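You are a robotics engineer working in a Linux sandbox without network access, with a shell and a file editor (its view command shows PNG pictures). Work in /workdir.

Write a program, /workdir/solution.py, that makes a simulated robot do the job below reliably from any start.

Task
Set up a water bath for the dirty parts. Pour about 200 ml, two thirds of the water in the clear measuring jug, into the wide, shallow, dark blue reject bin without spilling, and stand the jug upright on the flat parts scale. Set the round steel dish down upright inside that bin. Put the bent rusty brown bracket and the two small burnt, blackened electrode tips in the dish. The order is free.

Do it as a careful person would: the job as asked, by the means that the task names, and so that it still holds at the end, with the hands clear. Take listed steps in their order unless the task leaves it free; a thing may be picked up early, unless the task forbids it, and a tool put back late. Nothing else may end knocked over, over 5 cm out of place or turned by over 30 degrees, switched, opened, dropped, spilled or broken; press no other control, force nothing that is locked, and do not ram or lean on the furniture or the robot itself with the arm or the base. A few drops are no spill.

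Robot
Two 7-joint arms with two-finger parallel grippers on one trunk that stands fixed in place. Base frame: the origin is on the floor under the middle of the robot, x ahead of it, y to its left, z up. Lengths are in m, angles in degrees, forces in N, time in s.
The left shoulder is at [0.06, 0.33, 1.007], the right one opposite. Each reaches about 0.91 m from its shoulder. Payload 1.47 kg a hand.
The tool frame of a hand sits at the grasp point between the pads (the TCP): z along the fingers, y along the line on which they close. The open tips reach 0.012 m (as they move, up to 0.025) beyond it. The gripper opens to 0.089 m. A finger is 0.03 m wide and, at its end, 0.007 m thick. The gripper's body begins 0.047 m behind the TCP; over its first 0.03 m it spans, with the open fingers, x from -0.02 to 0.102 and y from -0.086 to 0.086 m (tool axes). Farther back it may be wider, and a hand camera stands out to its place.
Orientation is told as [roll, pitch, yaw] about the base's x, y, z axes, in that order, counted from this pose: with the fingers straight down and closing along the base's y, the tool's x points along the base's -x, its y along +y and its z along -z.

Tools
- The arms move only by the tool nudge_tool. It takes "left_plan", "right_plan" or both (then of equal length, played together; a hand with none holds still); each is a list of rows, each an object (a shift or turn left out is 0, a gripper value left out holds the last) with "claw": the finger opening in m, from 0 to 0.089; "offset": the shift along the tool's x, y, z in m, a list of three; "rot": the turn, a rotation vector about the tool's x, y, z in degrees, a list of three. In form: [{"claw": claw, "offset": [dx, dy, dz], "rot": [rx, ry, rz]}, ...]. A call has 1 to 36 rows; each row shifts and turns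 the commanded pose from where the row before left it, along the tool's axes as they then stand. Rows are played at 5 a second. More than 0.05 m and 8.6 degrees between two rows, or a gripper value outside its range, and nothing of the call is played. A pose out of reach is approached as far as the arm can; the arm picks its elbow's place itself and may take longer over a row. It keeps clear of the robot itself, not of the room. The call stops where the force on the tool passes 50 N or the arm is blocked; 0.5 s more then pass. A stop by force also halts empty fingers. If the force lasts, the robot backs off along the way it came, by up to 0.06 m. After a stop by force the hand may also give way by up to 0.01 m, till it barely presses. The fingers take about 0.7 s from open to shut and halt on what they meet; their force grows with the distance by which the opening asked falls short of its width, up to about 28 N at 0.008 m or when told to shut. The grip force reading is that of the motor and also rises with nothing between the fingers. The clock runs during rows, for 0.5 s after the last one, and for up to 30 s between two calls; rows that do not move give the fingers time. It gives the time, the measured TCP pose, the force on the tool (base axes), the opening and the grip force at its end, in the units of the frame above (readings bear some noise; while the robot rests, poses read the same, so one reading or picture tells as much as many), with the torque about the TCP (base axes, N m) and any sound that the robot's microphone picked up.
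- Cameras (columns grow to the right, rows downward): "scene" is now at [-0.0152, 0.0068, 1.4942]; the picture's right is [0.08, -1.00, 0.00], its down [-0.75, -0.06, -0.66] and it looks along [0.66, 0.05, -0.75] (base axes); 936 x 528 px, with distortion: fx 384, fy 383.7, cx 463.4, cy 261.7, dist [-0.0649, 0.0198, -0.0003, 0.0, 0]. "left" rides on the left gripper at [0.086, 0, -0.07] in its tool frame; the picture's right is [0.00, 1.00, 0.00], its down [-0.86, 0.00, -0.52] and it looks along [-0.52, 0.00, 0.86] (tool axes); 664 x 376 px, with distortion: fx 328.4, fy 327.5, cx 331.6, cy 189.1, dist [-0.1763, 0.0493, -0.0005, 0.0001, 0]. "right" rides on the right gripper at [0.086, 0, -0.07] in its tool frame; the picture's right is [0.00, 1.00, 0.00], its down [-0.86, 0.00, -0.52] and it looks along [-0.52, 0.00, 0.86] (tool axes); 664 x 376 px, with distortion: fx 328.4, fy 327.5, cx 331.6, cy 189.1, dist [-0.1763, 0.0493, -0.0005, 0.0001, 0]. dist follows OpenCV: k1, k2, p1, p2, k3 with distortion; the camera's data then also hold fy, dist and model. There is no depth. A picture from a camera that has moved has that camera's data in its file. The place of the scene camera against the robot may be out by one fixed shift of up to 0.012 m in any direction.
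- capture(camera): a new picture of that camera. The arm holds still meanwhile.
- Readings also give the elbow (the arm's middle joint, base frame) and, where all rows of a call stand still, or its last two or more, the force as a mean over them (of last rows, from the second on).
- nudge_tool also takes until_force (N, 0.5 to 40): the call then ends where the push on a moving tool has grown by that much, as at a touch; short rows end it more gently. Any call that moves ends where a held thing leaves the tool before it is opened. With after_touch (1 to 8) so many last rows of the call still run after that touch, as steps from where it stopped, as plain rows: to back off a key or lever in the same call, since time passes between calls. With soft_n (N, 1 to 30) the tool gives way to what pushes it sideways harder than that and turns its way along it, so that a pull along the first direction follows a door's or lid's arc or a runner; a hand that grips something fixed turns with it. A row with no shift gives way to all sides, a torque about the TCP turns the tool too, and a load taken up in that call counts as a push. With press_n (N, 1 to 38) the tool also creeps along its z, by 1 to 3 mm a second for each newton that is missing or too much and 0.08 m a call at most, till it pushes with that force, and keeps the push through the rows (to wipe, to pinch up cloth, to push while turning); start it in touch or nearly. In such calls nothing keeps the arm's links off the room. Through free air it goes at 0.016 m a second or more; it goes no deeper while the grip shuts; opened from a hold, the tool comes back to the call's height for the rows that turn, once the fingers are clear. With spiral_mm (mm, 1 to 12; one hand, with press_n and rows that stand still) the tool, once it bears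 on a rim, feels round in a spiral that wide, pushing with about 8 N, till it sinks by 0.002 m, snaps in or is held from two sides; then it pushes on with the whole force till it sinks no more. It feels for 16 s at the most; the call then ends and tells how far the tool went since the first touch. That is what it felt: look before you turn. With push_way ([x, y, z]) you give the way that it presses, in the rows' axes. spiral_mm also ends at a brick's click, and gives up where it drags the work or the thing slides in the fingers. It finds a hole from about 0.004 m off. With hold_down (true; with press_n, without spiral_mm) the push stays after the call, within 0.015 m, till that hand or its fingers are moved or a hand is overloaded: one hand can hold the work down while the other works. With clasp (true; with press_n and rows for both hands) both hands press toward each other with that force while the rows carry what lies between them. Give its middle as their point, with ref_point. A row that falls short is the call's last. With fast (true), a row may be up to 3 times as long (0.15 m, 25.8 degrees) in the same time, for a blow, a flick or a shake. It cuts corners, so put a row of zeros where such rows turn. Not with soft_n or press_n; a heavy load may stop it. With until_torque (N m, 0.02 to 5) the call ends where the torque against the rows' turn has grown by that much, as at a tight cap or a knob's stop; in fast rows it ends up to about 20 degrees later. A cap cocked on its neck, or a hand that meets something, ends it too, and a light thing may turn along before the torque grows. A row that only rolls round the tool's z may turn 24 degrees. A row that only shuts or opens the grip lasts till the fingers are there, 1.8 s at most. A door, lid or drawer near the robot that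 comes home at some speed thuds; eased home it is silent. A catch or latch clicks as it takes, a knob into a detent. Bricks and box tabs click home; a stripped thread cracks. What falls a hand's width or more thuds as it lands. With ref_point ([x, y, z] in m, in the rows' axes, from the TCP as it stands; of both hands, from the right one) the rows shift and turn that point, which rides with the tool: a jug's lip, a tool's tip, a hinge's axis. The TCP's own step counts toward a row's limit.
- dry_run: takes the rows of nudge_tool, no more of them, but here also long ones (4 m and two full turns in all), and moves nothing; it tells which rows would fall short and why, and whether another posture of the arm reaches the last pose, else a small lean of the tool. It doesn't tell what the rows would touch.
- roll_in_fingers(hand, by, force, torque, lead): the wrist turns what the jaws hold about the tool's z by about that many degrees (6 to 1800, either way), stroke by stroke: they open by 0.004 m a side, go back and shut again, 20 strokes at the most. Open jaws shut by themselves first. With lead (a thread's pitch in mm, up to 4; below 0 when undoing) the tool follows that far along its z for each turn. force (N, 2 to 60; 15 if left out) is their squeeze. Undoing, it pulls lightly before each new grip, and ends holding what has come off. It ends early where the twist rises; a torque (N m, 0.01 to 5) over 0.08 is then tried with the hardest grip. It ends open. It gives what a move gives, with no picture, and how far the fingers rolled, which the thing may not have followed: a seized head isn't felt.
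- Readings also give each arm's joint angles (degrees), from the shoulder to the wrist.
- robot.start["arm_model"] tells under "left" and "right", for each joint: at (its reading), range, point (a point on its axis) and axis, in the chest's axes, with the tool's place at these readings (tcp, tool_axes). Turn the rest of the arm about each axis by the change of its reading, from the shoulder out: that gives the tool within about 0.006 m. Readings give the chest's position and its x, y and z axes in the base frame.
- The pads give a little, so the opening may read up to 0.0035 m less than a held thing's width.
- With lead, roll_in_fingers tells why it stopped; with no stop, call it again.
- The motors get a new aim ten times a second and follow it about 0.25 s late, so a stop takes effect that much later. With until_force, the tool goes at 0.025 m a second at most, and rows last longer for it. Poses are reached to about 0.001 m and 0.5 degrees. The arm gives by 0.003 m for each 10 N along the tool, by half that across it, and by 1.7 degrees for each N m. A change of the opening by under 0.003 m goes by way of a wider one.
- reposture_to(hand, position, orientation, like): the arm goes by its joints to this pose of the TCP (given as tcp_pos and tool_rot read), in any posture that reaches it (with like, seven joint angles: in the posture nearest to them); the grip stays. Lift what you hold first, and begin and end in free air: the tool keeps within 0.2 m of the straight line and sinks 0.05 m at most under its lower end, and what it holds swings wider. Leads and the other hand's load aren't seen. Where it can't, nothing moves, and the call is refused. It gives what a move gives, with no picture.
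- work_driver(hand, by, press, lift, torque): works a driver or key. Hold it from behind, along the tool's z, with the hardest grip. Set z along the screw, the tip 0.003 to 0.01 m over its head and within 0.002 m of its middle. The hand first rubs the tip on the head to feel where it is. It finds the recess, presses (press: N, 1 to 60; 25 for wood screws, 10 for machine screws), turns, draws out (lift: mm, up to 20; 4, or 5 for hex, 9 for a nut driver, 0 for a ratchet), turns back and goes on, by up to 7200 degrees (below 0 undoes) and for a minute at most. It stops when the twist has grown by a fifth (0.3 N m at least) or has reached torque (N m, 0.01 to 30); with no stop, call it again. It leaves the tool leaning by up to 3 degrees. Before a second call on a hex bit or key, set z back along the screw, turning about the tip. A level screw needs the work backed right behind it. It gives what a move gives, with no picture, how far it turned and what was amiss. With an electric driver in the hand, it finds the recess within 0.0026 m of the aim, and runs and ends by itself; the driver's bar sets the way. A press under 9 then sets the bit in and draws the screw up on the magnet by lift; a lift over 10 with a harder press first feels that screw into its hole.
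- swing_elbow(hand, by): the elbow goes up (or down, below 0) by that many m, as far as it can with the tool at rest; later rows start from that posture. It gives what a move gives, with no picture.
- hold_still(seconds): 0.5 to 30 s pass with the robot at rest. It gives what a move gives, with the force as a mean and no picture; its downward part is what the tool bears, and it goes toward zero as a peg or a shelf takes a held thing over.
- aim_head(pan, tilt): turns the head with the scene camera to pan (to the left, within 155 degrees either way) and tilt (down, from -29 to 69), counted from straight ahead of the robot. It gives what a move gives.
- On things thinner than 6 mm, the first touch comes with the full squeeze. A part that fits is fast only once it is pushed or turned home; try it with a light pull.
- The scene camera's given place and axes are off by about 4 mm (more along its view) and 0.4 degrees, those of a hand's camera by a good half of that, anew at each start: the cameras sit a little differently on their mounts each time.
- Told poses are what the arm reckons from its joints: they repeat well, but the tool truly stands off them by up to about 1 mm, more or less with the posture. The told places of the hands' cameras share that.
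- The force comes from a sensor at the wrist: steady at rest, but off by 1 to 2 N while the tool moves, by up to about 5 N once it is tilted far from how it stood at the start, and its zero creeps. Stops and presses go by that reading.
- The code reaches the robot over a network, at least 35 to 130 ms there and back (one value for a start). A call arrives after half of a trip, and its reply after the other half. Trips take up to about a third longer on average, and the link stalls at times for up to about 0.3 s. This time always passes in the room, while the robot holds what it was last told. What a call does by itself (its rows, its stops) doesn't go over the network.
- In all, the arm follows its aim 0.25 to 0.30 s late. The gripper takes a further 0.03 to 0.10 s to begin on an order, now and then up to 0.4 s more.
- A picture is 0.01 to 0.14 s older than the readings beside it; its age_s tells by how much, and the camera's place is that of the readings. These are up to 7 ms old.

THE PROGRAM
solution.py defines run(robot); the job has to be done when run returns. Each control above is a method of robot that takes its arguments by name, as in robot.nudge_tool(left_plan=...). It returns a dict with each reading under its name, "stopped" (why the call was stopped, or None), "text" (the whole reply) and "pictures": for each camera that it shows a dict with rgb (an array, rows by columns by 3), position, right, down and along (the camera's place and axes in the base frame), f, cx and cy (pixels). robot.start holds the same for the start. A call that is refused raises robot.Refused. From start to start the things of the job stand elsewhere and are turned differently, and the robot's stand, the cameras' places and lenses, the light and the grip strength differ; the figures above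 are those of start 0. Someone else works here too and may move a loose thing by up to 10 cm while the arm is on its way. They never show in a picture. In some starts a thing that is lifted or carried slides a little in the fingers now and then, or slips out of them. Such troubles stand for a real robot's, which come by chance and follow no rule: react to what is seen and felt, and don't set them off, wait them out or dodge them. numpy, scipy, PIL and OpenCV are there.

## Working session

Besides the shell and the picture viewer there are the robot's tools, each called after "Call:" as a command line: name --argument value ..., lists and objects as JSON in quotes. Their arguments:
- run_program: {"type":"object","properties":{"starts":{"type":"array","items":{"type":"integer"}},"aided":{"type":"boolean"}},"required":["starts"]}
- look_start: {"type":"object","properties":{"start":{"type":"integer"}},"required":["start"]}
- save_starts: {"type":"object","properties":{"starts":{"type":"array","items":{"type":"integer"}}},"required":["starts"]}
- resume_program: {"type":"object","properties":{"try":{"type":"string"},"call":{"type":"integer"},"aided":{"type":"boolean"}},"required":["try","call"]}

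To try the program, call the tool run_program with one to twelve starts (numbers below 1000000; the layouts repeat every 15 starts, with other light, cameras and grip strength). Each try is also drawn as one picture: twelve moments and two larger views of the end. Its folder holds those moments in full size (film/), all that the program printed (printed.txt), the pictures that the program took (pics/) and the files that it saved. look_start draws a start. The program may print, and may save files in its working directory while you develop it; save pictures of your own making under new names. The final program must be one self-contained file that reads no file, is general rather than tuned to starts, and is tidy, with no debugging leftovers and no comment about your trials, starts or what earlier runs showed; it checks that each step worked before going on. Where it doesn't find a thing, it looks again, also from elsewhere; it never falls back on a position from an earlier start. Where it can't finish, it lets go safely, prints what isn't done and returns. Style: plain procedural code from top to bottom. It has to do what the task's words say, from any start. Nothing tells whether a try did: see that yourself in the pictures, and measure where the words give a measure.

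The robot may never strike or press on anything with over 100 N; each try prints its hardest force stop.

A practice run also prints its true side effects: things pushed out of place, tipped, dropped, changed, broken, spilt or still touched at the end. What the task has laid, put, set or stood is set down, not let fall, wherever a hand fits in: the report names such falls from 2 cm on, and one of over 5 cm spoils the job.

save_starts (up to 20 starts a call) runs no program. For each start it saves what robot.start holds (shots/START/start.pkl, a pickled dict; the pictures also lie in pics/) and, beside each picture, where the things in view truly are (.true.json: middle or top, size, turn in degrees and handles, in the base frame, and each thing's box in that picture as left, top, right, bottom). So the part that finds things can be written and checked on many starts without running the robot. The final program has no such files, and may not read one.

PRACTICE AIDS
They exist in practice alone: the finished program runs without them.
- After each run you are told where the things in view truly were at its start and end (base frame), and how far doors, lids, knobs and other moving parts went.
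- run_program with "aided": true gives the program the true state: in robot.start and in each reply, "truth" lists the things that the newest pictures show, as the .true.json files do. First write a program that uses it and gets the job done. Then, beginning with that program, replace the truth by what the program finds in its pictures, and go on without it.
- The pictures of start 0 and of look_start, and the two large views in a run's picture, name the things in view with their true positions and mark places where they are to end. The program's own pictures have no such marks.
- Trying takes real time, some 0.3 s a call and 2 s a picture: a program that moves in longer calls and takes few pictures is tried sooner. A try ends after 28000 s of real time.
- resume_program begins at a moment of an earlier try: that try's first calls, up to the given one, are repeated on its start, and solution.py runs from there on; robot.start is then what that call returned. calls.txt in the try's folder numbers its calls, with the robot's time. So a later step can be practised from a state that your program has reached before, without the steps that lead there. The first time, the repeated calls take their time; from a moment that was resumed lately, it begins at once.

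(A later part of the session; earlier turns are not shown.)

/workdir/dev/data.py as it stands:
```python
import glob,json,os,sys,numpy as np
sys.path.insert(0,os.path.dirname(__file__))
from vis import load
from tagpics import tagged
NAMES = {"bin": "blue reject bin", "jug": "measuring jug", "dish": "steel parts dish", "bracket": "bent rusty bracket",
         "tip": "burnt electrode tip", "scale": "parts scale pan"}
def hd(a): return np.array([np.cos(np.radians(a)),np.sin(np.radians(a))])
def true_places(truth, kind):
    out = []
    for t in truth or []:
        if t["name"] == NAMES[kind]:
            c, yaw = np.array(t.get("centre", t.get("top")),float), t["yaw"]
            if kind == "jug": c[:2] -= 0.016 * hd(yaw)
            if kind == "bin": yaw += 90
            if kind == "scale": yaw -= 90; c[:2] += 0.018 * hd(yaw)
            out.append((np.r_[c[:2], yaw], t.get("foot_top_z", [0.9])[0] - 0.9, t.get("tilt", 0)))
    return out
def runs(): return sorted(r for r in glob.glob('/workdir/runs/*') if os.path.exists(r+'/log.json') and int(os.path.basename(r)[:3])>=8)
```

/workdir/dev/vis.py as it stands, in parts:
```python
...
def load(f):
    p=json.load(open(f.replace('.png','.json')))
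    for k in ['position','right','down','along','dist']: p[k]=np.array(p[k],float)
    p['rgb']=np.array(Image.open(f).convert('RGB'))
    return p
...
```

```bash
cd /workdir/dev; cat p2_see.py
```

```text
# ---------------------------------------------------------------- pictures

CELL = 0.01
SPACE = np.moveaxis(np.mgrid[-0.3:1.15:CELL, -1.2:1.2:CELL, BENCH + CELL / 2:BENCH + CLUTTER_HEIGHT:CELL], 0, -1)


def project(view, points):
    """The pixels of points, and how many pixels a metre makes there (NaN behind the camera)."""
    local = ((points - view.position) @ view.axes).astype(np.float32)
    depth = np.where(local[..., 2:] > 0.02, local[..., 2:], np.nan)
    flat = local[..., :2] / depth
    square = np.minimum(flat[..., :1] ** 2 + flat[..., 1:] ** 2, 4)
    return flat * (1 + square * (view.lens[0] + square * view.lens[1])) * view.focal + view.centre, view.focal[0] / depth


def sample(image, pixels):
    """The image's values at rows of pixels; NaN outside it."""
    return cv2.remap(image, np.nan_to_num(pixels, nan=-9), None, cv2.INTER_LINEAR, borderValue=np.nan)


def robot_mask(bot, view, shape):
    """The pixels that the arms, the fingers and a carried dish cover."""
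    mask, ball = np.zeros(shape, np.uint8), np.vstack([ring(np.sqrt(1 - z * z), z, 12) for z in np.linspace(-1, 1, 7)])
    bodies = []
    for hand in HANDS:
        tool, corners = tool_pose(bot, hand), backbone(bot.arms[hand], joints(bot, hand))
        finger = finger_points(finger_gap(bot, hand))
        bodies += [np.vstack([a + 0.055 * ball, b + 0.055 * ball]) for a, b in zip(corners, corners[1:])]
        bodies += [apply(tool, finger), apply(tool, finger * (1, -1, 1))]
    if bot.load and bot.load.name == "dish":
        bodies.append(apply(held_pose(bot), np.vstack([ring(DISH_RIM + 0.005, DISH_HEIGHT), ring(DISH_FOOT + 0.005, 0)])))
    for body in bodies:
        pixels = project(view, body)[0]
        pixels = np.clip(pixels[np.isfinite(pixels[:, 0])], -9000, 9000).astype(np.int32)
        if len(pixels):
            cv2.fillConvexPoly(mask, cv2.convexHull(pixels), 1)
    return cv2.dilate(mask, np.ones((9, 9), np.uint8)) > 0


def develop(bot, camera, picture):
    """Turns a picture into maps of its lightness and its tints, all measured against the bench's."""
    view = SimpleNamespace(position=np.array(picture["position"]), lens=np.float32(picture["dist"]), found={},
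                           axes=np.column_stack([picture["right"], picture["down"], picture["along"]]),
                           focal=np.float32([picture["f"], picture["fy"]]), centre=np.float32([picture["cx"], picture["cy"]]))
    rgb = cv2.GaussianBlur(np.float32(picture["rgb"]), (0, 0), 0.7)
    logs = np.log(rgb + 8)
    light, tint = logs.mean(2), logs[..., [0, 2]] - logs[..., [1]]
    view.hidden = robot_mask(bot, view, light.shape)
    plain = (np.abs(tint).max(2) < 0.25) & (rgb.max(2) < 240) & ~view.hidden
    plain &= light >= np.percentile(light[plain], 40)
    bot.casts[camera].append(np.median(tint[plain], 0))
    tint = (tint - np.median(bot.casts[camera], 0)) * np.clip((252 - rgb.max(2, keepdims=True)) / 12, 0, 1)
    view.light, view.red, view.blue = light - np.median(light[plain]), tint[..., 0], tint[..., 1]
    bench = (np.abs(view.red) < 0.04) & (np.abs(view.blue - 0.015) < 0.04) & (view.light > -0.7) & ~view.hidden
    view.bench = np.float32(cv2.erode(cv2.medianBlur(np.uint8(bench), 5), np.ones((7, 7), np.uint8)))
    return view


def carve(bot, view):
    """Strikes off the space over the bench that a picture shows to be free, with bare bench or the bin behind it.

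    What is left counts as clutter where it stands on the bench or juts out from something that does."""
    backdrop = view.bench + cv2.erode(np.float32((view.blue - view.red > 0.2) & ~view.hidden), np.ones((7, 7)))
    bot.unseen &= ~(sample(backdrop, project(view, SPACE.reshape(len(SPACE), -1, 3))[0]) > 0.5).reshape(bot.unseen.shape)
    footed = np.logical_and.accumulate(bot.unseen, axis=2)
    bot.clutter = bot.unseen & maximum_filter(footed, (7, 7, 3))


def look(bot, camera):
    view = develop(bot, camera, bot.robot.capture(camera=camera)["pictures"][camera])
    carve(bot, view)
    bot.views = bot.views[:3] + bot.views[3:][-40:] + [view]
    return view


def clutter(bot, points):
    """The cost of the points that may lie in something other than the known things."""
    cells = np.round((points - SPACE[0, 0, 0]) / CELL).astype(int)
    inside = np.all((cells >= 0) & (cells < bot.clutter.shape), 1)
    hits = points[inside][bot.clutter[tuple(cells[inside].T)]]
    return min(4, 0.4 * np.sqrt(np.sum(clearance(bot.things.values(), hits[:, None]) > 0.025)))


# ---------------------------------------------------------------- finding things

CUES = {
    "light": lambda view: view.light / 0.06,
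    "dark": lambda view: -view.light / 0.35,
    "blue": lambda view: np.clip(view.blue - view.red - 0.16, -0.08, 0.14) / 0.07,
    "rust": lambda view: np.clip(view.red - np.abs(view.blue + 0.6 * view.red) - 0.14, -0.07, 0.12) / 0.07,
    "copper": lambda view: np.clip(view.red, 0.04, 0.25) / 0.05,
    "steel": lambda view: np.clip(-view.blue, -0.01, 0.04) / 0.025,
    "water": lambda view: np.clip(-view.red - np.abs(view.blue - 0.01) / 2, 0.005, 0.06) / 0.025,
    "display": lambda view: np.clip(-np.maximum(view.red, view.blue), 0.015, 0.06) / 0.02,
    "plastic": lambda view: -view.red / 0.012,
    "print": lambda view: view.red / 0.015,
    "bare": lambda view: 3 * view.bench - 1,
}


def path(corners, step):
    """Points along a polyline."""
    corners = np.array(corners, float)
    pieces = [np.linspace(a, b, int(np.ceil(np.linalg.norm(b - a) / step)), endpoint=False)
              for a, b in zip(corners, corners[1:])]
    return np.vstack(pieces + [corners[-1:]])


def oblong(half_x, half_y, height, step):
    return path([(x * half_x, y * half_y, height) for x, y in ((1, -1), (1, 1), (-1, 1), (-1, -1), (1, -1))], step)


def circle(radius, height, count=36):
    return ring(radius, height, count)[np.r_[:count, 0]]


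def graduation(height):
    radius = JUG_FOOT + (JUG_RIM - JUG_FOOT) * height / JUG_HEIGHT
    return np.array([(*(radius * heading(angle)), height) for angle in np.linspace(-112, -76, 9)])


def shape(step, yaws, least, *lines):
    """A thing's looks: the steps of its search, the least scores that count (from afar, close up) and its lines.

    A line is (weight, style, cue, points). The style tells what the cue does there: an "edge" changes
    across the line, a "step" falls from the inside of a loop outwards, a "fill" is high on the line,
    and a number stands for a ridge of that width."""
    return SimpleNamespace(step=step, yaws=np.array(yaws, float), least=least, lines=lines)


def jug_shape(millilitres):
    level = 0.003 + millilitres / 8300
    return shape(0.012, [0], (0.3, 0.33),
                 (2, "step", "water", circle(0.05 + level / 20, level)), (1, "step", "water", circle(0.048, 0.003)),
                 (1, "edge", "light", circle(0.05 + level / 20, level)), (1, "step", "plastic", circle(0.061, 0.142)))


SHAPES = {
    "bin": shape(0.024, range(0, 180, 12), (0.52, 0.55),
                 (2, "step", "blue", oblong(0.176, 0.116, 0.094, 0.02)),
                 (1, "fill", "blue", oblong(0.161, 0.101, 0.085, 0.025)),
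                 (1, "fill", "blue", oblong(0.153, 0.093, 0.02, 0.025)),
                 (1, "edge", "light", oblong(0.162, 0.102, BIN_HEIGHT, 0.025)),
                 (1, "edge", "light", oblong(*BIN_BASE, BIN_FLOOR, 0.025))),
    "scale": shape(0.016, range(0, 360, 12), (0.5, 0.38),
                   (2, "edge", "light", oblong(0.109, 0.084, SCALE_HEIGHT, 0.025)),
                   (1, "step", "steel", oblong(0.109, 0.084, SCALE_HEIGHT, 0.04)),
                   (1, "step", "display", oblong(0.012, 0.029, SCALE_HEIGHT, 0.015) + SCALE_DISPLAY),
                   (1, "step", "dark", circle(0.008, SCALE_HEIGHT, 8) + SCALE_BUTTON)),
    "dish": shape(0.008, [0], (0.42, 0.46),
                  (2, "edge", "light", circle(DISH_RIM, DISH_HEIGHT)), (1, "step", "steel", circle(0.075, DISH_HEIGHT)),
                  (1, "edge", "light", circle(0.0625, 0.009))),
    "bracket": shape(0.01, range(0, 180, 20), (0.15, 0.38),
                     (2, "step", "rust", oblong(0.045, 0.022, 0.002, 0.012)),
                     (1, "step", "rust", oblong(BRACKET_HAT / 2, 0.022, 0.022, 0.016)),
                     (1, "fill", "rust", oblong(0.034, 0.011, 0.012, 0.012))),
    "tip": shape(0.004, [0], (0.22, 0.34),
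                 (2, "step", "dark", circle(0.009, 0.018, 12)), (1, "edge", "light", circle(0.009, 0.018, 12)),
                 (1, "step", "dark", circle(0.008, 0.001, 12)), (1, "step", "copper", circle(0.008, 0.001, 12)),
                 (2, "fill", "bare", circle(0.032, 0.009, 16))),
}
LAID_TIP = shape(0.003, [0], (0.45, 0.45),
                 (1, "step", "dark", circle(0.009, 0.018, 16)), (2, "edge", "light", circle(0.009, 0.018, 16)))
HANDLE = shape(0, range(0, 360, 4), (0.2, 0.2),
               (2, 0.034, "plastic", path([(0.066, 0, 0.13), (0.092, 0, 0.118), (0.095, 0, 0.035)], 0.006)),
               *[(0.5, 0.012, "print", graduation(height)) for height in (0.0645, 0.093, 0.119)])


def line_response(image, style, pixels, scale, blur):
    """How well the image shows each piece of a line, from -1 to 1; NaN where it is out of sight."""
    middle, along = (pixels[:, 1:] + pixels[:, :-1]) / 2, pixels[:, 1:] - pixels[:, :-1]
    if style == "fill":
        return np.tanh(sample(image, middle))
    width = blur if isinstance(style, str) else style / 2
    along *= np.maximum(scale[:, 1:] * width, 1.5) / (np.hypot(along[..., :1], along[..., 1:]) + 1e-6)
    outward = along[..., ::-1] * np.float32([-1, 1])
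    inner, outer = sample(image, middle - outward), sample(image, middle + outward)
    if style == "step":
        return np.tanh(inner - outer)
    if style == "edge":
        across, lengthwise = (inner - outer) ** 2, (sample(image, middle + along) - sample(image, middle - along)) ** 2
        return (across - lengthwise) / (across + lengthwise + 1)
    centre = sample(image, middle)
    return np.tanh(np.maximum(0, centre - np.maximum(inner, outer)))


def match(views, looks, poses, blur):
    """How well the pictures show a thing at each of these poses, give or take blur."""
    total, seen = np.zeros((2, len(poses)))
    for view, (weight, style, cue, points) in product(views, looks.lines):
        distance = np.median(np.linalg.norm(poses[:, :3, 3] - view.position, axis=1))
        image = cv2.GaussianBlur(np.float32(CUES[cue](view)), (0, 0), max(0.5, blur * view.focal[0] / distance / 2))
        image[view.hidden] = np.nan
        for first in range(0, len(poses), 10000):
            some = slice(first, first + 10000)
            placed = points @ poses[some, :3, :3].transpose(0, 2, 1) + poses[some, None, :3, 3]
            response = line_response(image, style, *project(view, placed), blur)
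            total[some] += weight * np.nan_to_num(response).mean(1)
            seen[some] += weight * np.isfinite(response).mean(1)
    whole = len(views) * sum(line[0] for line in looks.lines)
    return total / (0.6 * seen + 0.4 * whole)


def standing_all(places, height):
    poses = np.tile(shift(z=BENCH + height), (len(places), 1, 1))
    poses[:, :2, 3], poses[:, :2, 0], poses[:, :2, 1] = places[:, :2], heading(places[:, 2]).T, heading(places[:, 2] + 90).T
    return poses


def search(views, looks, spots, height=0.0, count=4):
    """Tries a thing on all spots and refines the best fits. Gives them as (score, place), best first."""
    places = np.column_stack([np.repeat(spots, len(looks.yaws), 0), np.tile(looks.yaws, len(spots))])
    scores, starts = match(views, looks, standing_all(places, height), 0.7 * looks.step), []
    for _ in range(count):
        starts.append(places[scores.argmax()])
        x, y, yaw = (places - starts[-1]).T
        scores[(np.hypot(x, y) < 3 * looks.step) & (np.abs(wrap(yaw)) < 135)] = -1
    places, step = np.array(starts), looks.step
    turns = np.linspace(-1, 1, 5) * np.diff(looks.yaws[:2]) / step if len(looks.yaws) > 1 else [0]
    nudges = np.array(list(product(np.linspace(-1, 1, 5), np.linspace(-1, 1, 5), turns)))
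    while step > 0.0012:
        trials = places[:, None] + nudges * step
        step /= 2
        scores = match(views, looks, standing_all(trials.reshape(-1, 3), height), max(step, 0.002)).reshape(count, -1)
        places = trials[range(count), scores.argmax(1)]
    return sorted(zip(scores.max(1), places), key=lambda fit: -fit[0])


def spots_around(centre, radius, step):
    spots = block((-radius, radius), (-radius, radius), (0, 0), step)[:, :2]
    return spots[np.hypot(*spots.T) <= radius] + centre[:2]


def spots_in_view(bot, view, step):
    """The spots within the arms' reach that a picture takes in."""
    spots = spots_around(np.zeros(2), REACH + 0.4, step)
    reach = np.min([np.hypot(*(spots - arm.shoulder[:2]).T) for arm in bot.arms.values()], 0)
    pixels = project(view, np.insert(spots, 2, BENCH, 1))[0]
    inside = np.all((pixels > 0) & (pixels < view.light.shape[::-1]), 1)
    return spots[inside & (reach < REACH) & (reach > 0.25) & (spots[:, 0] > -0.2)]


def tip_doubt(view, place, height):
    """How far a fit falls short of a small dark thing that stands by itself and has some copper in it."""
    middle, scale = project(view, apply(standing(place, height), [0, 0, 0.009]))
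    disc = np.float32(middle + scale * spots_around(np.zeros(2), 0.013, 0.001)[None])
    rays = np.float32([middle + scale * ring(radius, 0, 24)[:, :2] for radius in np.arange(0.012, 0.027, 0.002)])
    around, red = np.nan_to_num(sample(view.light, rays), nan=-1), sample(view.red, disc)
    ground = max(np.percentile(around, 70), -0.6)
    alone = np.any((around > ground - 0.25) & (sample(view.red, rays) < 0.08), 0).mean()
    dark = np.mean(sample(view.light, disc) < ground - 0.4)
    copper = np.nan_to_num(np.minimum(red, 2.2 * red + sample(view.blue, disc))).max()
    return 1 - alone + (dark < 0.22) + np.interp(copper, (0.07, 0.14), (0.42, 0))


def read_display(view, scale):
    """The three digits that the scale shows, as a number; None if they cannot be made out."""
    def sharpened(image, blur):
        return cv2.GaussianBlur(image, (0, 0), blur) - cv2.GaussianBlur(image, (0, 0), 4)

    x, y = np.mgrid[0.073:0.101:0.0005, -0.032:0.032:0.0005]
    pixels = project(view, apply(standing(scale.place), np.dstack([x, y, np.full_like(x, SCALE_HEIGHT)])))[0]
    display, fits = sharpened(np.nan_to_num(sample(np.float32(view.light + view.red), pixels)), 0.5), []
    for digit in "0123456789":
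        glyph = Image.new("L", (66, 74), 255)
        ImageDraw.Draw(glyph).text((33, 37), digit, 0, ImageFont.load_default(38), anchor="mm", stroke_width=1)
        fits.append(cv2.matchTemplate(display, sharpened(np.float32(glyph), 2)[21:54, 22:44], cv2.TM_CCOEFF_NORMED))
    cells = np.array([np.array(fits)[:, :, left:left + 30].reshape(10, -1) for left in (0, 23, 46)])
    best = cells[:, :, cells.max(1).sum(0).argmax()]
    return int(best.argmax(1) @ (100, 10, 1)) if best[:2].max(1).min() > 0.62 else None
```

```bash
cd /workdir/dev; cat p3_find.py; cat p9_debug.py; cat lib.py pick.py ed.py
```

```text
# ---------------------------------------------------------------- keeping track of things

def support(bot, kind, place):
    """What a thing of this kind stands in or on at this place, and how high above the bench that is."""
    dish, tub, scale = (bot.things.get(name) for name in ("dish", "bin", "scale"))
    if dish and kind in PART_SIZE and apart(place, dish.place) < DISH_FOOT + 0.006:
        return "dish", dish.height + DISH_FLOOR
    for thing, half, height in (tub, BIN_BASE, BIN_FLOOR), (scale, SCALE_HALF, SCALE_HEIGHT):
        if thing and kind not in ("bin", "scale"):
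            if np.all(np.abs((np.linalg.inv(standing(thing.place)) @ standing(place))[:2, 3]) < half):
                return thing.kind, height
    return "bench", 0.0


def note(bot, name, place):
    """Notes where a thing stands; what is in it or on it goes along."""
    thing = bot.things.setdefault(name, SimpleNamespace(kind=KINDS[name], place=place))
    change = standing(place) @ np.linalg.inv(standing(thing.place))
    thing.place = np.array(place)
    thing.on, thing.height = support(bot, thing.kind, place)
    for other, rider in bot.things.items():
        if rider.on == name:
            note(bot, other, place_of(change @ standing(rider.place)))


def looks_of(bot, kind, on="bench"):
    if kind == "jug":
        return jug_shape(bot.water)
    return LAID_TIP if kind == "tip" and on == "dish" else SHAPES[kind]


def is_twin(bot, name, place, radius):
    """Whether the other thing of the same kind is known to be about there."""
    return any(other != name and thing.kind == KINDS[name] and apart(place, thing.place) < radius
               for other, thing in bot.things.items())


def doubted(fits, view, height):
    """Fits of a tip, marked down as far as they could be something else, best first."""
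    return sorted(((score - tip_doubt(view, place, height), place) for score, place in fits), key=lambda fit: -fit[0])


def refind(bot, name, views, radius=0.13, lenience=0.0):
    """Fits a known thing to the pictures within radius of its place. Gives whether it was seen."""
    thing = bot.things[name]
    for _ in range(2):
        looks, height = looks_of(bot, thing.kind, thing.on), thing.height
        fits = search(views, looks, spots_around(thing.place, radius, looks.step), height, 6)
        if looks is SHAPES["tip"] and radius > 0.04:
            fits = doubted(fits, views[-1], height)
        fits = [(score, place) for score, place in fits if score > looks.least[1] - lenience
                and apart(place, thing.place) < radius + 0.005 and not is_twin(bot, name, place, 0.012)]
        if not fits:
            return False
        _, place = max(fits, key=lambda fit: fit[0] - apart(fit[1], thing.place) / 2)
        period = 360 if thing.kind == "scale" else 180
        turned = wrap(place[2] - thing.place[2], period) if len(looks.yaws) > 1 else 0
        note(bot, name, np.r_[place[:2], thing.place[2] + turned])
        if thing.height == height:
            break
    return True


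def sightings(bot, name, views):
    """The places where the pictures seem to show the thing, picture by picture, as (score, place)."""
    kind, looks = KINDS[name], looks_of(bot, KINDS[name])
    for view in views:
        if kind not in view.found:
            spots = spots_in_view(bot, view, looks.step)
            fits = search([view], looks, spots, 0, 10) if len(spots) else []
            fits = doubted(fits, view, 0) if kind == "tip" else fits
            view.found[kind] = [(score, place) for score, place in fits if score > looks.least[0]]
        yield from (fit for fit in view.found[kind] if not is_twin(bot, name, fit[1], 0.03))


def view_from(bot, hand, place, height, distance, slant, side=0):
    """Takes a picture of a point from this far, slanting from the upright and to one side if it can."""
    arm, body = bot.arms[hand], hand_points(OPEN)
    outward = bearing(np.asarray(place[:2]) - arm.shoulder[:2])
    options = []
    for tilt, share, farther in product(range(slant - 20, slant + 31, 5), (1, 0.5, 0) if side else (1,), (1, 1.3, 1.7)):
        camera = standing((*place[:2], outward + side * share), height) @ pointing(tilt) @ shift(z=-distance * farther)
        pose = camera @ turn("y", 31) @ shift(-0.086, 0, 0.07)
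        options.append((abs(tilt - slant) / 15 + (1 - share) * abs(side) / 30 + 5 * (farther - 1) + stretch(arm, pose)
                        + crowding(clearance(obstacles(bot), apply(pose, body)), 0.04), pose))

    def finish(pose):
        return follow(bot, hand, descent(bot, hand, pose))[1] + clutter(bot, apply(pose, body)), pose

    travel(bot, hand, chosen(cheapest(options, finish), "get a close view"), OPEN)
    return look(bot, hand)


def look_around(bot):
    """Pictures of the whole bench from the head, with the arms out of the way."""
    for hand in HANDS:
        park(bot, hand)
    for pan in (-25, 15, 50):
        bot.now = bot.robot.aim_head(pan=pan, tilt=42)
        yield look(bot, "scene")


def look_closer(bot):
    """Pictures of the bench from the hands, which also show what the arms and the bin hide from the head."""
    for hand, angle in (("left", 70), ("left", 35), ("left", 0), ("right", 0), ("right", -35), ("right", -70)):
        spot = bot.arms[hand].shoulder[:2] + 0.6 * heading(angle)
        yield view_from(bot, take_hand(bot, spot), spot, 0, 0.45, 25)


def survey(bot):
    views = list(look_around(bot))
    for name in KINDS:
        fits = list(sightings(bot, name, views))
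        if fits:
            note(bot, name, max(fits, key=lambda fit: fit[0])[1])


def close_in(bot, name, partners):
    """Looks closely at where a thing is thought to be and follows it up. Gives the hand that saw it, or None."""
    thing, sides = bot.things[name], [0, 60]
    for _ in range(5):
        place = thing.place
        hand = take_hand(bot, place, *(bot.things[other].place for other in partners if other in bot.things))
        if not sides or apart(place, bot.arms[hand].shoulder) > REACH + 0.1:
            return None
        if not refind(bot, name, [view_from(bot, hand, place, *CLOSE_VIEW[thing.kind], sides[0])]):
            del sides[0]
        elif apart(place, thing.place) < 0.035:
            return hand


def locate(bot, name, *partners):
    """Gets a close look at a thing, searching for it if need be.

    It looks with the hand that is best placed for the thing and its partners, and gives that hand."""
    known, tried = [(1, bot.things[name].place)] if name in bot.things else [], []
    for _, place in chain(known, sightings(bot, name, chain(bot.views[::-1], look_around(bot), look_closer(bot)))):
        if all(apart(place, other) > 0.03 for other in tried):
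            tried.append(place)
            note(bot, name, place)
            hand = close_in(bot, name, partners)
            if hand:
                return hand
            del bot.things[name]
    raise Missing(f"the {name} is nowhere to be seen")


def find_handle(bot, hand):
    """Finds which way the jug faces, from its handle and its graduation, seen from several sides."""
    jug, views = bot.things["jug"], bot.views[-1:]
    for side in (45, -45, 80, -80):
        views.append(view_from(bot, hand, jug.place, *CLOSE_VIEW["jug"], side))
        before = jug.place
        if not refind(bot, "jug", views[-1:]) or apart(before, jug.place) > 0.015:
            raise Trouble("the jug is no longer where it was")
        refind(bot, "jug", views, 0.015)
        places = np.column_stack([np.tile(jug.place[:2], (len(HANDLE.yaws), 1)), HANDLE.yaws])
        scores = match(views, HANDLE, standing_all(places, jug.height), 0.003)
        rivals = scores[np.abs(wrap(HANDLE.yaws - HANDLE.yaws[scores.argmax()])) > 25]
        if len(views) > 2 and scores.max() > max(HANDLE.least[1], 1.4 * rivals.max()):
            return note(bot, "jug", places[scores.argmax()])
    raise Trouble("the jug's handle cannot be made out")


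def bin_has_moved(bot, hand):
    """Looks at the bin with the head, and past what the hand holds, and notes any new place."""
    before = bot.things["bin"].place
    bot.now = bot.robot.aim_head(pan=bearing(before), tilt=42)
    seen = refind(bot, "bin", [look(bot, "scene")], lenience=0.15)
    if apart(before, bot.things["bin"].place) < 0.03 and abs(before[2] - bot.things["bin"].place[2]) < 5:
        note(bot, "bin", before)
    if bot.load.name == "dish" or not seen:
        seen |= refind(bot, "bin", [look(bot, hand)], 0.03 if seen else 0.13, lenience=0.17)
    if not seen:
        raise Trouble("the bin is out of sight")
    return unlike(standing(before), standing(bot.things["bin"].place)) > 0.015


# ---------------------------------------------------------------- taking and setting down

def shunned(bot, pose):
    """The cost of a grip that is like one that has failed."""
    return 2 * sum(unlike(pose, miss) < 0.03 for miss in bot.misses)


def approach(bot, hand, pose):
    """The empty hand's way to a grip, by way of the place for the last look."""
    return descent(bot, hand, shift(z=HOVER) @ pose) + [pose]


def grasp(bot, hand, name, grip, opening, gaps, slide=0.0):
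    """Takes a thing with the tool at grip (in the thing's frame), after a last look from just above it.

    The last stretch, slide, goes along the fingers; gaps are the bounds of the opening with a good hold."""
    thing = bot.things[name]
    planned = thing.place
    bot.misses.append(standing(planned, thing.height) @ grip)
    travel(bot, hand, shift(z=HOVER) @ bot.misses[-1], opening)
    for _ in range(3):
        before = thing.place
        if not refind(bot, name, [look(bot, hand)], 0.03, 0.05) or unlike(standing(planned), standing(thing.place)) > 0.025:
            raise Trouble(f"the {name} is no longer where it was")
        if apart(before, thing.place) < 0.004:
            break
        bot.now = bot.robot.hold_still(seconds=1)
    pose = standing(thing.place, thing.height) @ grip
    entry = pose @ shift(z=-slide)
    move(bot, hand, [shift(z=0.06 - slide) @ entry, entry, pose], touch=4)
    if unlike(tool_pose(bot, hand), pose) < 0.007:
        set_fingers(bot, hand, 0.0)
        if gaps[0] < finger_gap(bot, hand) < gaps[1]:
            grip = np.linalg.inv(standing(thing.place, thing.height)) @ tool_pose(bot, hand)
            bot.load = SimpleNamespace(name=name, hand=hand, grip=grip, opening=opening, slide=slide, trail=[pose])
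            del bot.misses[-1]
            return
        set_fingers(bot, hand, opening)
    move(bot, hand, [shift(z=0.06 - slide) @ entry], speed=0.06)
    raise Trouble(f"the fingers got no hold of the {name}")


def held_pose(bot):
    return tool_pose(bot, bot.load.hand) @ np.linalg.inv(bot.load.grip)


def check_hold(bot):
    if finger_gap(bot, bot.load.hand) < 0.001:
        raise Trouble(f"the {bot.load.name} has slipped out of the fingers")


def release(bot):
    """Opens the fingers a little, notes where the thing now stands and draws the hand away."""
    load, hand = bot.load, bot.load.hand
    note(bot, load.name, place_of(held_pose(bot)))
    bot.load = None
    set_fingers(bot, hand, min(OPEN, finger_gap(bot, hand) + RELEASE[KINDS[load.name]]))
    back = tool_pose(bot, hand) @ shift(z=-load.slide)
    move(bot, hand, [back, shift(z=HOVER) @ back], speed=0.06)


def set_down(bot, goal):
    """Lowers what is held until it touches down, which has to be about at the tool's pose goal, and lets go."""
    hand = bot.load.hand
    check_hold(bot)
    move_freely(bot, hand, [shift(z=tool_pose(bot, hand)[2, 3] - goal[2, 3]) @ goal], speed=0.1)
    mark = len(bot.load.trail)
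    for _ in range(2):
        move(bot, hand, [shift(z=-0.008) @ goal], speed=0.025, touch=3)
        check_hold(bot)
        if tool_pose(bot, hand)[2, 3] - goal[2, 3] < 0.021:
            return release(bot)
    del bot.load.trail[mark:]
    bot.misses.append(goal)
    raise Trouble(f"something is in the way under the {bot.load.name}")


def let_go(bot):
    """After trouble: takes what is still held back the way it came, and sets it down where it stood."""
    if not bot.load:
        return
    hand, (home, *trail) = bot.load.hand, bot.load.trail
    bot.now = bot.robot.hold_still(seconds=1)
    if finger_gap(bot, hand) > 0.001:
        way = [pose for pose in trail[::-1] if pose[2, 3] > home[2, 3] + 0.03]
        if not way or move(bot, hand, way + [shift(z=0.03) @ home], speed=0.1, spin=20):
            move(bot, hand, [shift(z=-0.008) @ home], speed=0.025, touch=3)
        elif finger_gap(bot, hand) > 0.001:
            move(bot, hand, [shift(z=-0.3) @ tool_pose(bot, hand)], speed=0.025, touch=3)
    release(bot)


# ---------------------------------------------------------------- DEBUG TAIL (development only)
import json, time, traceback, sys as _sys
_NAMES = {"bin": "blue reject bin", "jug": "measuring jug", "dish": "steel parts dish", "bracket": "bent rusty bracket",
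          "tip": "burnt electrode tip", "scale": "parts scale pan"}
_LOG, _S = [], SimpleNamespace(bot=None, truth=None, fits=None)
np.set_printoptions(precision=3, suppress=True, linewidth=200)
def _true(truth, kind):
    out = []
    for t in truth or []:
        if t["name"] == _NAMES[kind]:
            c, yaw = np.array(t.get("centre", t.get("top")), float), t["yaw"]
            if kind == "jug": c[:2] -= 0.016 * heading(yaw)
            if kind == "bin": yaw += 90
            if kind == "scale": yaw -= 90; c[:2] += 0.018 * heading(yaw)
            out.append((np.r_[c[:2], yaw], t.get("foot_top_z", [0.9])[0] - 0.9, t.get("tilt", 0)))
    return out
def _t(*a):
    with open("trace.txt", "a") as f: print(f"{_S.bot.now['clock']:6.1f}", *a, file=f)
def _err(kind, place):
    c = _true(_S.truth, kind)
    if not c: return ""
    p = min(c, key=lambda p: apart(p[0], place))
    y = f" yaw {wrap(place[2] - p[0][2], 180 if kind in ('bin', 'bracket') else 360):.0f}" if kind not in ("tip", "dish") else ""
    return f"err {1000 * apart(p[0], place):.0f}mm{y}" + (f" TILT {p[2]}" if p[2] > 4 else "")
def look(bot, camera):
    _S.bot = bot
    r = bot.robot.capture(camera=camera)
    _S.truth = r.get("truth")
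    tag = _sys._getframe(1).f_code.co_name + "<" + _sys._getframe(2).f_code.co_name
    _LOG.append(dict(camera=camera, tag=tag, truth=r.get("truth"), water=bot.water, load=bot.load.name if bot.load else None, grip=bot.load.grip.tolist() if bot.load else None,
                     now={k: v for k, v in bot.now.items() if k.startswith(HANDS) or k == "clock"}))
    json.dump(_LOG, open("log.json", "w"))
    view = develop(bot, camera, r["pictures"][camera]); carve(bot, view)
    bot.views = bot.views[:3] + bot.views[3:][-40:] + [view]
    _t(f"look #{len(_LOG) - 1} {camera} {tag}")
    return bot.views[-1]
def _wrap(name, after):
    inner = globals()[name]
    def outer(*a, **k):
        t = time.process_time()
        r = inner(*a, **k)
        after(r, time.process_time() - t, *a, **k)
        return r
    outer.__name__ = name
    globals()[name] = outer
_wrap("search", lambda r, t, *a, **k: setattr(_S, "fits", r))
_wrap("doubted", lambda r, t, *a, **k: setattr(_S, "fits", r))
def _refind(r, t, bot, name, views, *a, **k):
    th = bot.things[name]
    _t(f"   refind {name} {r} {th.place} on {th.on} {_err(th.kind, th.place)} | " + " ".join(f"{s:.2f}@{1000 * apart(p, th.place):.0f}" for s, p in _S.fits[:4]), f"{t:.1f}s")
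_wrap("refind", _refind)
_wrap("survey", lambda r, t, bot: [_t(f"   survey {n} {th.place}", f"{t:.1f}s") for n, th in bot.things.items()])
_wrap("find_handle", lambda r, t, bot, hand: _t("   handle", bot.things["jug"].place, _err("jug", bot.things["jug"].place)))
_wrap("read_display", lambda r, t, *a: _t("   DISPLAY", r))
_wrap("bin_has_moved", lambda r, t, *a: _t("   bin moved", r))
_wrap("chosen", lambda r, t, plan, aim: aim == "get a close view" or _t(f"   plan {aim}: cost {plan[0]:.2f}"))
def _state(bot, hand):
    T = tool_pose(bot, hand)
    return f"tcp {T[:3, 3]} z {T[:3, 2].round(2)} gap {finger_gap(bot, hand)} F {bot.now[hand + '_ft_force']} q {np.round(joints(bot, hand)).astype(int).tolist()}"
_wrap("grasp", lambda r, t, bot, hand, name, *a: _t(f"   GRASPED {name}", _state(bot, hand)))
def _move(r, t, bot, hand, poses, **k):
    _S.bot = bot
    if not r or k.get("touch"): _t(f"   move {(bot.now['stopped'] or '').split(': ')[-1][:45]} off {(tool_pose(bot, hand)[:3, 3] - poses[-1][:3, 3]).round(4)}", _state(bot, hand))
_wrap("move", _move)
_wrap("swing", lambda r, t, bot, hand, pose, angles, *a: unlike(tool_pose(bot, hand), pose) < 0.01 or _t("   SWING off", bot.now["stopped"], _state(bot, hand)))
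def _lay(r, t, bot, hand):
    if r[1]:
        kind = KINDS[bot.load.name]
        pts = np.vstack([apply(np.linalg.inv(bot.load.grip), part_points(kind)), hand_points(finger_gap(bot, hand) + RELEASE[kind])])
        _t(f"   lay free {r[1][2]} room {clearance(obstacles(bot), apply(r[1][0], pts)):.4f} carry {apply(r[1][1][1], pts)[:, 2].min() - BENCH:.3f} tilt {np.degrees(np.arccos(min(1, (r[1][0] @ np.linalg.inv(bot.load.grip))[2, 2]))):.0f} {t:.1f}s")
_wrap("plan_lay", _lay)
_wrap("plan_part_grip", lambda r, t, bot, hand, name: r[1] and _t(f"   grip opening {r[1][1]:.3f} clutter {clutter(bot, apply(standing(bot.things[name].place, bot.things[name].height) @ r[1][0], hand_points(r[1][1]))):.2f} {t:.1f}s"))
_wrap("achieve", lambda r, t, bot, check, act, *n: _t(f"== {act.__name__} {n} {r}"))
_wrap("set_fingers", lambda r, t, bot, hand, gap: gap or _t("   shut", finger_gap(bot, hand)))
_let_go = let_go
def let_go(bot):
    _t("!! TROUBLE", repr(_sys.exc_info()[1])[:300])
    _let_go(bot)
_run = run
def run(robot):
    try: _run(robot)
    except Exception: print(traceback.format_exc()[-1200:])
    print("clock", _S.bot.now["clock"], "pictures", len(_LOG), "water", _S.bot.water)
import sys,pickle,time; sys.path.insert(0,'/workdir/dev')
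from data import *
from collections import defaultdict
for _p in ('p0_head','p1_arm','p2_see'): exec(compile(open(f'/workdir/dev/{_p}.py').read(),_p,'exec'))
np.set_printoptions(precision=3,suppress=True,linewidth=200)
def replay(run):
    n=int(run.split('start')[-1])%15
    st=pickle.load(open(f'/workdir/shots/{n}/start.pkl','rb'))
    bot=SimpleNamespace(now=None,load=None,things={},views=[],casts=defaultdict(list),arms={h:arm_of(st,h) for h in HANDS})
    for f,l in tagged(run):
        bot.now=l['now']; p=load(f); v=develop(bot,l['camera'],p); v.rgb=p['rgb']; v.file=f; bot.views.append(v)
        yield bot,v,l
def draw(v,looks,pose,im=None,col=(255,0,0)):
    im=v.rgb.copy() if im is None else im
    for w,s,c,P in looks.lines:
        for u in project(v,apply(pose,P))[0]:
            if np.isfinite(u).all() and abs(u).max()<5000: cv2.circle(im,tuple(int(round(float(x))) for x in u),1,col,-1)
    return im
def sheet(ims,cols,out='/workdir/m.png',scale=1):
    from PIL import Image
    h=max(i.shape[0] for i in ims); w=max(i.shape[1] for i in ims)
    W=np.zeros((h*((len(ims)+cols-1)//cols),w*cols,3),np.uint8)
    for k,i in enumerate(ims): W[k//cols*h:k//cols*h+i.shape[0],k%cols*w:k%cols*w+i.shape[1]]=i
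    Image.fromarray(cv2.resize(W,None,fx=scale,fy=scale,interpolation=cv2.INTER_AREA)).save(out)
def cached():
    for v in pickle.load(open('/tmp/views.pkl','rb')):
        for n in('light','red','blue'): setattr(v,n,getattr(v,n).astype(np.float32))
        yield v
def share_seen(v,looks,pose):
    P=np.vstack([l[3] for l in looks.lines]); im=v.light.copy(); im[v.hidden]=np.nan
    return np.isfinite(sample(im,project(v,apply(pose,P)[None])[0])).mean()
import sys,glob
from tagpics import tagged
from PIL import Image
import numpy as np
ims=[]
cols=int(sys.argv[1]); sc=float(sys.argv[2])
for a in sys.argv[3:]:
    run,ks=a.split(':'); T=tagged(glob.glob('/workdir/runs/'+run)[0])
    for k in ks.split(','):
        im=Image.open(T[int(k)][0]).convert('RGB'); ims.append(im.resize((int(664*sc),int(376*sc))))
w,h=ims[0].size
W=Image.new('RGB',(w*cols,h*((len(ims)+cols-1)//cols)))
for k,i in enumerate(ims): W.paste(i,(k%cols*w,k//cols*h))
W.save('/workdir/m.png')
def edit(p, *pairs):
    s=open(p).read()
    for old,new in pairs:
        if isinstance(old,tuple): old=s[s.index(old[0]):(s.index(old[1],s.index(old[0])) if old[1] else len(s))]
        assert s.count(old)==1,(p,old,s.count(old))
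        s=s.replace(old,new)
    open(p,'w').write(s)
```

```bash
cd /workdir/runs; ls; for r in 016_start46 016_start52; do echo == $r; cat $r/printed.txt | cut -c1-300 | head -30; sed -n 30,48p $r/calls.txt | cut -c1-250; grep -n -B7 -A9 TROUBLE $r/trace.txt | cut -c1-220 | head -40; done
```

```text
002_start0
003_start11
004_start3
005_start11
006_start3
007_start10
008_start3
009_start13
010_start15
010_start16
010_start17
010_start19
010_start20
010_start21
011_start22
011_start23
012_start15
012_start22
012_start24
012_start25
012_start26
012_start27
012_start29
012_start31
013_start22
013_start27
013_start30
013_start32
013_start33
013_start34
013_start35
013_start36
014_start28
014_start37
014_start38
014_start39
014_start40
014_start41
014_start42
014_start49
015_start39
016_start39
016_start45
016_start46
016_start47
016_start48
016_start50
016_start52
016_start64
017_start52
018_start52
== 016_start46
Traceback (most recent call last):
  File "solution.py", line 1454, in run
    try: _run(robot)
         ~~~~^^^^^^^
  File "solution.py", line 1465, in _run
    survey(bot); serve_jug(bot); print(jug_is_served(bot))
                 ~~~~~~~~~^^^^^
  File "solution.py", line 1130, in serve_jug
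    pour(bot, hand)
    ~~~~^^^^^^^^^^^
  File "solution.py", line 1083, in pour
    move_freely(bot, hand, jug_path(start, lip, grip, 3), speed=0.12, spin=30)
    ~~~~~~~~~~~^^^^^^^^^^^^^^^^^^^^^^^^^^^^^^^^^^^^^^^^^^^^^^^^^^^^^^^^^^^^^^^
  File "solution.py", line 262, in move_freely
    raise Trouble(f"the {hand} hand was {bot.now['stopped']}")
<run_path>.Trouble: the left hand was stopped in row 1 (left hand): the held thing left the tool; the commanded pose is now the measured one

clock 73.7 pictures 11 water 300
30 57.2 s capture
31 59.6 s nudge_tool
32 61.2 s reposture_to
33 62.4 s nudge_tool
34 63.7 s nudge_tool
35 63.8 s capture
36 67.3 s nudge_tool
37 68.6 s nudge_tool
38 68.7 s capture
39 70.0 s nudge_tool
40 72.7 s nudge_tool
41 72.8 s capture
42 73.7 s nudge_tool
== 016_start52
Traceback (most recent call last):
  File "solution.py", line 1454, in run
    try: _run(robot)
         ~~~~^^^^^^^
  File "solution.py", line 1465, in _run
    survey(bot); serve_jug(bot); print(jug_is_served(bot))
                 ~~~~~~~~~^^^^^
  File "solution.py", line 1127, in serve_jug
    move_freely(bot, hand, [lifted(bot, hand, start, height) for height in (0.07, rise)], speed=0.08)
    ~~~~~~~~~~~^^^^^^^^^^^^^^^^^^^^^^^^^^^^^^^^^^^^^^^^^^^^^^^^^^^^^^^^^^^^^^^^^^^^^^^^^^^^^^^^^^^^^^
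  File "solution.py", line 262, in move_freely
    raise Trouble(f"the {hand} hand was {bot.now['stopped']}")
<run_path>.Trouble: the right hand was stopped in row 10 (right hand): the held thing left the tool; the commanded pose is now the measured one

clock 76.7 pictures 11 water 300
30 56.6 s capture
31 60.0 s nudge_tool
32 61.8 s reposture_to
33 63.2 s nudge_tool
34 64.7 s nudge_tool
35 64.8 s capture
36 66.6 s hold_still
37 66.8 s capture
38 70.5 s nudge_tool
39 71.8 s nudge_tool
40 71.9 s capture
41 74.1 s nudge_tool
42 76.7 s nudge_tool
```

```bash
cd /workdir/runs; for r in 01[0-6]_*; do [ -f $r/trace.txt ] && { echo -n "$r: "; awk '/plan reach the scale/{f=1} f&&/ move /{print; f=0}' $r/trace.txt | sed -E 's/.*off (\[[^]]*\]).*gap ([0-9.]+).*/\1 \2/' | tr '\n' ' '; grep DISPLAY $r/trace.txt | awk '{print $3}' | tr '\n' ' '; grep -h "slipped\|left the tool" $r/trace.txt | grep TROUBLE | wc -l; }; done; for r in 01[0-4]_*; do grep -H -B12 "TROUBLE.*\(slipped\|left the tool\)" $r/trace.txt | grep "GRASPED\|TROUBLE\|lay free" | cut -c1-150; done
```

```text
011_start22: [ 0.001 -0.     0.008] 0.0056 257 257 0
011_start23: [-0.001 -0.001  0.008] 0.0061 249 249 0
012_start15: [-0.001  0.     0.01 ] 0.0048 [ 0.001 -0.001  0.015] 0.0048 298 277 277 0
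012_start22: [-0.    -0.001  0.008] 0.0056 254 254 0
012_start24: [0.001 0.    0.01 ] 0.0063 252 252 0
012_start25: [-0.001  0.     0.008] 0.0052 273 273 0
012_start26: [0.    0.    0.008] 0.0063 255 255 0
012_start27: [ 0.    -0.     0.011] 0.0063 251 251 1
012_start29: [-0.001 -0.     0.008] 0.0068 253 253 0
012_start31: [ 0.    -0.001  0.008] 0.0076 257 257 0
013_start22: [ 0.001 -0.     0.008] 0.0056 258 258 0
013_start27: [ 0.001 -0.     0.013] 0.0063 [-0.001 -0.001  0.008] 0.0063 None 252 None 252 252 0
013_start30: [-0.    -0.     0.009] 0.0054 257 257 0
013_start32: [-0.001 -0.001  0.008] 0.0063 253 253 0
013_start33: [-0.     0.     0.009] 0.0059 254 254 1
013_start34: [-0.001 -0.     0.008] 0.0073 249 249 0
013_start35: [ 0.    -0.     0.008] 0.0056 255 255 0
013_start36: [-0.     0.001  0.013] 0.0065 250 250 1
014_start28: [ 0.001 -0.     0.008] 0.0056 253 253 0
014_start37: [ 0.001 -0.     0.009] 0.0052 [0.001 0.    0.008] 0.0057 278 250 250 0
014_start38: [0.    0.001 0.008] 0.0059 255 255 1
014_start39: 0
014_start40: [0.001 0.    0.015] 0.0048 268 268 1
014_start41: [-0.    -0.001  0.008] 0.0065 248 248 0
014_start42: [-0.     0.001  0.008] 0.0064 249 249 0
014_start49: [-0.    -0.     0.008] 0.0075 250 250 0
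016_start39: [0.001 0.    0.016] 0.0076 255 0
016_start45: [-0.     0.001  0.008] 0.006 252 0
016_start46: 0
016_start47: [0.    0.    0.008] 0.0063 249 0
016_start48: [-0.     0.     0.008] 0.0065 253 0
016_start50: [ 0.001 -0.     0.009] 0.0056 252 0
016_start52: 0
016_start64: [-0.    -0.001  0.018] 0.0072 256 0
012_start27/trace.txt- 264.2    GRASPED second tip tcp [0.572 0.696 0.929] z [ 0. -0. -1.] gap 0.0175 F [-0.3, 0.0, 0.1] q [-35, 34, -1, 77, 1, 70, 0]
012_start27/trace.txt: 267.9 !! TROUBLE Trouble('the left hand was stopped in row 11 (left hand): the held thing left the tool; the commanded pose is 
013_start33/trace.txt- 237.3    GRASPED second tip tcp [0.748 0.418 0.931] z [ 0.17  0.02 -0.99] gap 0.0171 F [1.1, -0.2, -0.5] q [-6, 40, -1, 69, 1, 
013_start33/trace.txt- 237.3    lay free True room 0.0034 carry 0.100 tilt 10 0.5s
013_start33/trace.txt: 244.6 !! TROUBLE Trouble('the left hand was stopped in row 32 (left hand): the held thing left the tool; the commanded pose is 
013_start36/trace.txt- 224.6    GRASPED first tip tcp [0.751 0.626 0.932] z [ 0.46  0.19 -0.87] gap 0.0177 F [-0.5, -0.3, 0.7] q [-23, 39, -1, 79, 1, 
013_start36/trace.txt- 224.6    lay free True room 0.0052 carry 0.100 tilt 0 0.6s
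013_start36/trace.txt: 228.1 !! TROUBLE Trouble('the left hand was stopped in row 12 (left hand): the held thing left the tool; the commanded pose is 
014_start38/trace.txt- 240.1    GRASPED second tip tcp [0.725 0.491 0.932] z [ 0.46  0.45 -0.77] gap 0.0176 F [-0.4, -0.2, -0.8] q [-11, 26, 0, 100, -
014_start38/trace.txt- 240.1    lay free True room 0.0033 carry 0.070 tilt 10 0.7s
014_start38/trace.txt: 243.3 !! TROUBLE Trouble('the left hand was stopped in row 11 (left hand): the held thing left the tool; the commanded pose is 
014_start40/trace.txt- 152.2    GRASPED bracket tcp [0.779 0.161 0.931] z [ 0.45 -0.22 -0.87] gap 0.044 F [-0.2, 0.3, 0.6] q [11, 36, 1, 83, 12, 32, -
014_start40/trace.txt- 152.2    lay free True room 0.0073 carry 0.100 tilt 10 0.6s
014_start40/trace.txt: 157.3 !! TROUBLE Trouble('the left hand was stopped in row 17 (left hand): the held thing left the tool; the commanded pose is grep: 010_start15/trace.txt: No such file or directory
grep: 010_start16/trace.txt: No such file or directory
grep: 010_start17/trace.txt: No such file or directory
grep: 010_start19/trace.txt: No such file or directory
grep: 010_start20/trace.txt: No such file or directory
grep: 010_start21/trace.txt: No such file or directory
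```

```bash
cd /workdir/runs; grep -n -A14 "plan take the jug" 014_start39/trace.txt | head -24 | cut -c1-220; python - <<'E'
import json,numpy as np
for r in ['014_start39','016_start39','016_start64','016_start45']:
    L=json.load(open(f'/workdir/runs/{r}/log.json'))
    print(r)
    for k,l in enumerate(L):
        if l['load']=='jug':
            h='left' if l['now']['left_finger_gap']<0.02 else 'right'
            t=[t for t in (l['truth'] or []) if t['name']=='measuring jug']
            print(k,l['tag'],l['now']['clock'],l['now'][h+'_tcp_pos'],l['now'][h+'_finger_gap'],l['now'][h+'_ft_force'],l['now'][h+'_wrist_torque'],t and (t[0].get('foot_top_z'),t[0].get('tilt')))
E
```

```text
25:  53.0    plan take the jug: cost 0.40
26-  65.1    move  off [ 0.001 -0.    -0.   ] tcp [ 0.521 -0.167  1.084] z [-0.19  0.18 -0.97] gap 0.0356 F [0.1, -0.5, 0.6] q [12, 9, 1, 86, 12, 93, -139]
27-  65.1 look #8 right grasp<outer
28-  65.1    refind jug True [  0.551  -0.116 152.   ] on bench err 4mm yaw 0 | 0.58@0 0.58@0 0.58@0 0.58@0 0.0s
29-  66.9 look #9 right grasp<outer
30-  66.9    refind jug True [  0.551  -0.116 152.   ] on bench err 4mm yaw 0 | 0.57@0 0.57@0 0.57@0 0.57@0 0.0s
31-  70.5    move  off [-0.  0. -0.] tcp [ 0.524 -0.166  1.019] z [-0.2   0.18 -0.96] gap 0.0356 F [0.4, -0.5, 0.7] q [12, 10, 2, 96, 12, 84, -142]
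32-  71.7    shut 0.0063
33-  71.7    GRASPED jug tcp [ 0.524 -0.166  1.019] z [-0.21  0.17 -0.96] gap 0.0063 F [-0.1, -0.4, 1.0] q [12, 10, 2, 95, 12, 84, -141]
34-  75.0    plan pour into the bin: cost 0.28
35-  81.7 look #10 scene bin_has_moved<outer
36-  81.7    refind bin False [  0.615   0.174 -19.5  ] on bench err 181mm yaw 12 | 0.27@127 0.21@151 0.18@123 0.07@91 0.1s
37-  81.7 look #11 right bin_has_moved<outer
38-  81.7    refind bin False [  0.615   0.174 -19.5  ] on bench err 181mm yaw 12 | 0.42@146 0.20@133 0.17@104 0.16@82 0.1s
39-  81.7 !! TROUBLE Trouble('the bin is out of sight')
014_start39
10 bin_has_moved<outer 81.7 [0.5217, 0.2651, 1.1493] 0.0073 [0.3, -3.3, 1.2] [-0.32, 0.01, -0.01] ([0.989, 1.171], 12)
11 bin_has_moved<outer 81.7 [0.5217, 0.2651, 1.1493] 0.0073 [0.3, -3.3, 1.2] [-0.32, 0.01, -0.01] ([0.989, 1.171], 12)
016_start39
9 peek<serve_jug 68.4 [0.4968, -0.1395, 1.0246] 0.0079 [0.5, -1.0, 2.1] [-0.02, 0.15, -0.01] ([0.9, 1.046], 0)
10 peek<serve_jug 72.3 [0.4955, -0.14, 1.1855] 0.0079 [0.2, -1.1, -3.1] [-0.07, 0.22, -0.01] ([1.06, 1.208], 1)
11 bin_has_moved<outer 79.2 [0.5341, 0.257, 1.2125] 0.0079 [-0.2, -2.9, -1.1] [-0.43, 0.14, -0.01] ([1.046, 1.269], 40)
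12 peek<pour 79.2 [0.5341, 0.257, 1.2125] 0.0079 [-0.2, -2.9, -1.1] [-0.43, 0.14, -0.01] ([1.046, 1.269], 40)
13 peek<pour 82.2 [0.5415, 0.24, 1.1641] 0.0079 [0.3, -4.4, -0.5] [-0.65, 0.12, 0.06] ([1.003, 1.229], 54)
14 peek<pour 92.5 [0.5509, 0.2149, 1.1405] 0.0079 [0.6, -5.2, 2.2] [-0.93, 0.02, 0.08] ([1.003, 1.21], 73)
15 peek<pour 96.3 [0.5355, 0.2554, 1.211] 0.0076 [-0.1, -3.0, 0.6] [-0.32, 0.09, -0.01] ([1.045, 1.268], 40)
16 stand_jug<serve_jug 105.6 [0.5365, -0.2859, 1.102] 0.0076 [-0.2, -0.5, -0.9] [-0.02, 0.15, 0.02] ([0.967, 1.121], 3)
016_start64
9 peek<serve_jug 67.8 [0.6771, -0.1521, 1.0249] 0.0075 [-0.1, 0.0, -0.2] [-0.14, -0.14, 0.01] ([0.899, 1.046], 1)
10 peek<serve_jug 72.3 [0.6292, -0.1671, 1.186] 0.0075 [0.0, 0.6, -4.4] [-0.28, -0.13, -0.03] ([1.061, 1.208], 1)
11 bin_has_moved<outer 79.3 [0.7067, 0.1625, 1.2008] 0.0075 [-1.1, 0.6, -5.6] [-0.23, -0.02, -0.09] ([1.043, 1.267], 39)
12 peek<pour 79.3 [0.7067, 0.1625, 1.2008] 0.0075 [-1.1, 0.6, -5.6] [-0.23, -0.02, -0.09] ([1.043, 1.267], 39)
13 peek<pour 82.4 [0.6937, 0.1631, 1.1502] 0.0075 [-1.1, 0.8, -5.4] [-0.18, 0.08, -0.13] ([1.001, 1.229], 55)
14 peek<pour 92.9 [0.6698, 0.1645, 1.1239] 0.0075 [-1.7, 0.6, -3.9] [-0.06, 0.04, -0.1] ([1.001, 1.212], 73)
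15 peek<pour 96.8 [0.7057, 0.1627, 1.2009] 0.0075 [-0.9, 0.7, -3.7] [-0.13, -0.11, -0.11] ([1.043, 1.267], 40)
16 stand_jug<serve_jug 106.3 [0.7047, -0.38, 1.106] 0.0072 [-0.4, 0.1, -2.4] [-0.16, -0.06, -0.02] ([0.968, 1.124], 3)
016_start45
9 peek<serve_jug 69.1 [0.618, -0.2551, 1.0192] 0.006 [-0.2, 0.3, 0.2] [-0.04, 0.02, 0.04] ([0.9, 1.045], 0)
10 peek<serve_jug 73.4 [0.5946, -0.2587, 1.1795] 0.006 [-0.2, 0.0, -4.7] [0.17, 0.16, 0.01] ([1.059, 1.206], 1)
11 bin_has_moved<outer 80.3 [0.6369, 0.0488, 1.1818] 0.006 [-0.2, 0.1, -4.7] [-0.09, 0.28, -0.02] ([1.043, 1.268], 40)
12 peek<pour 80.3 [0.6369, 0.0488, 1.1818] 0.006 [-0.2, 0.1, -4.7] [-0.09, 0.28, -0.02] ([1.043, 1.268], 40)
13 peek<pour 83.3 [0.6348, 0.0414, 1.1317] 0.006 [0.1, 0.2, -4.4] [-0.18, 0.32, -0.02] ([1.001, 1.231], 55)
14 peek<pour 93.7 [0.6285, 0.0254, 1.104] 0.006 [0.0, 0.2, -2.5] [-0.08, 0.18, -0.02] ([0.999, 1.21], 74)
15 peek<pour 97.5 [0.6379, 0.0491, 1.1819] 0.006 [0.5, 0.3, -2.6] [-0.06, 0.15, 0.0] ([1.044, 1.269], 40)
16 stand_jug<serve_jug 106.5 [0.588, -0.4767, 1.0991] 0.006 [0.0, 0.2, -2.8] [0.01, 0.13, 0.0] ([0.978, 1.125], 0)
```

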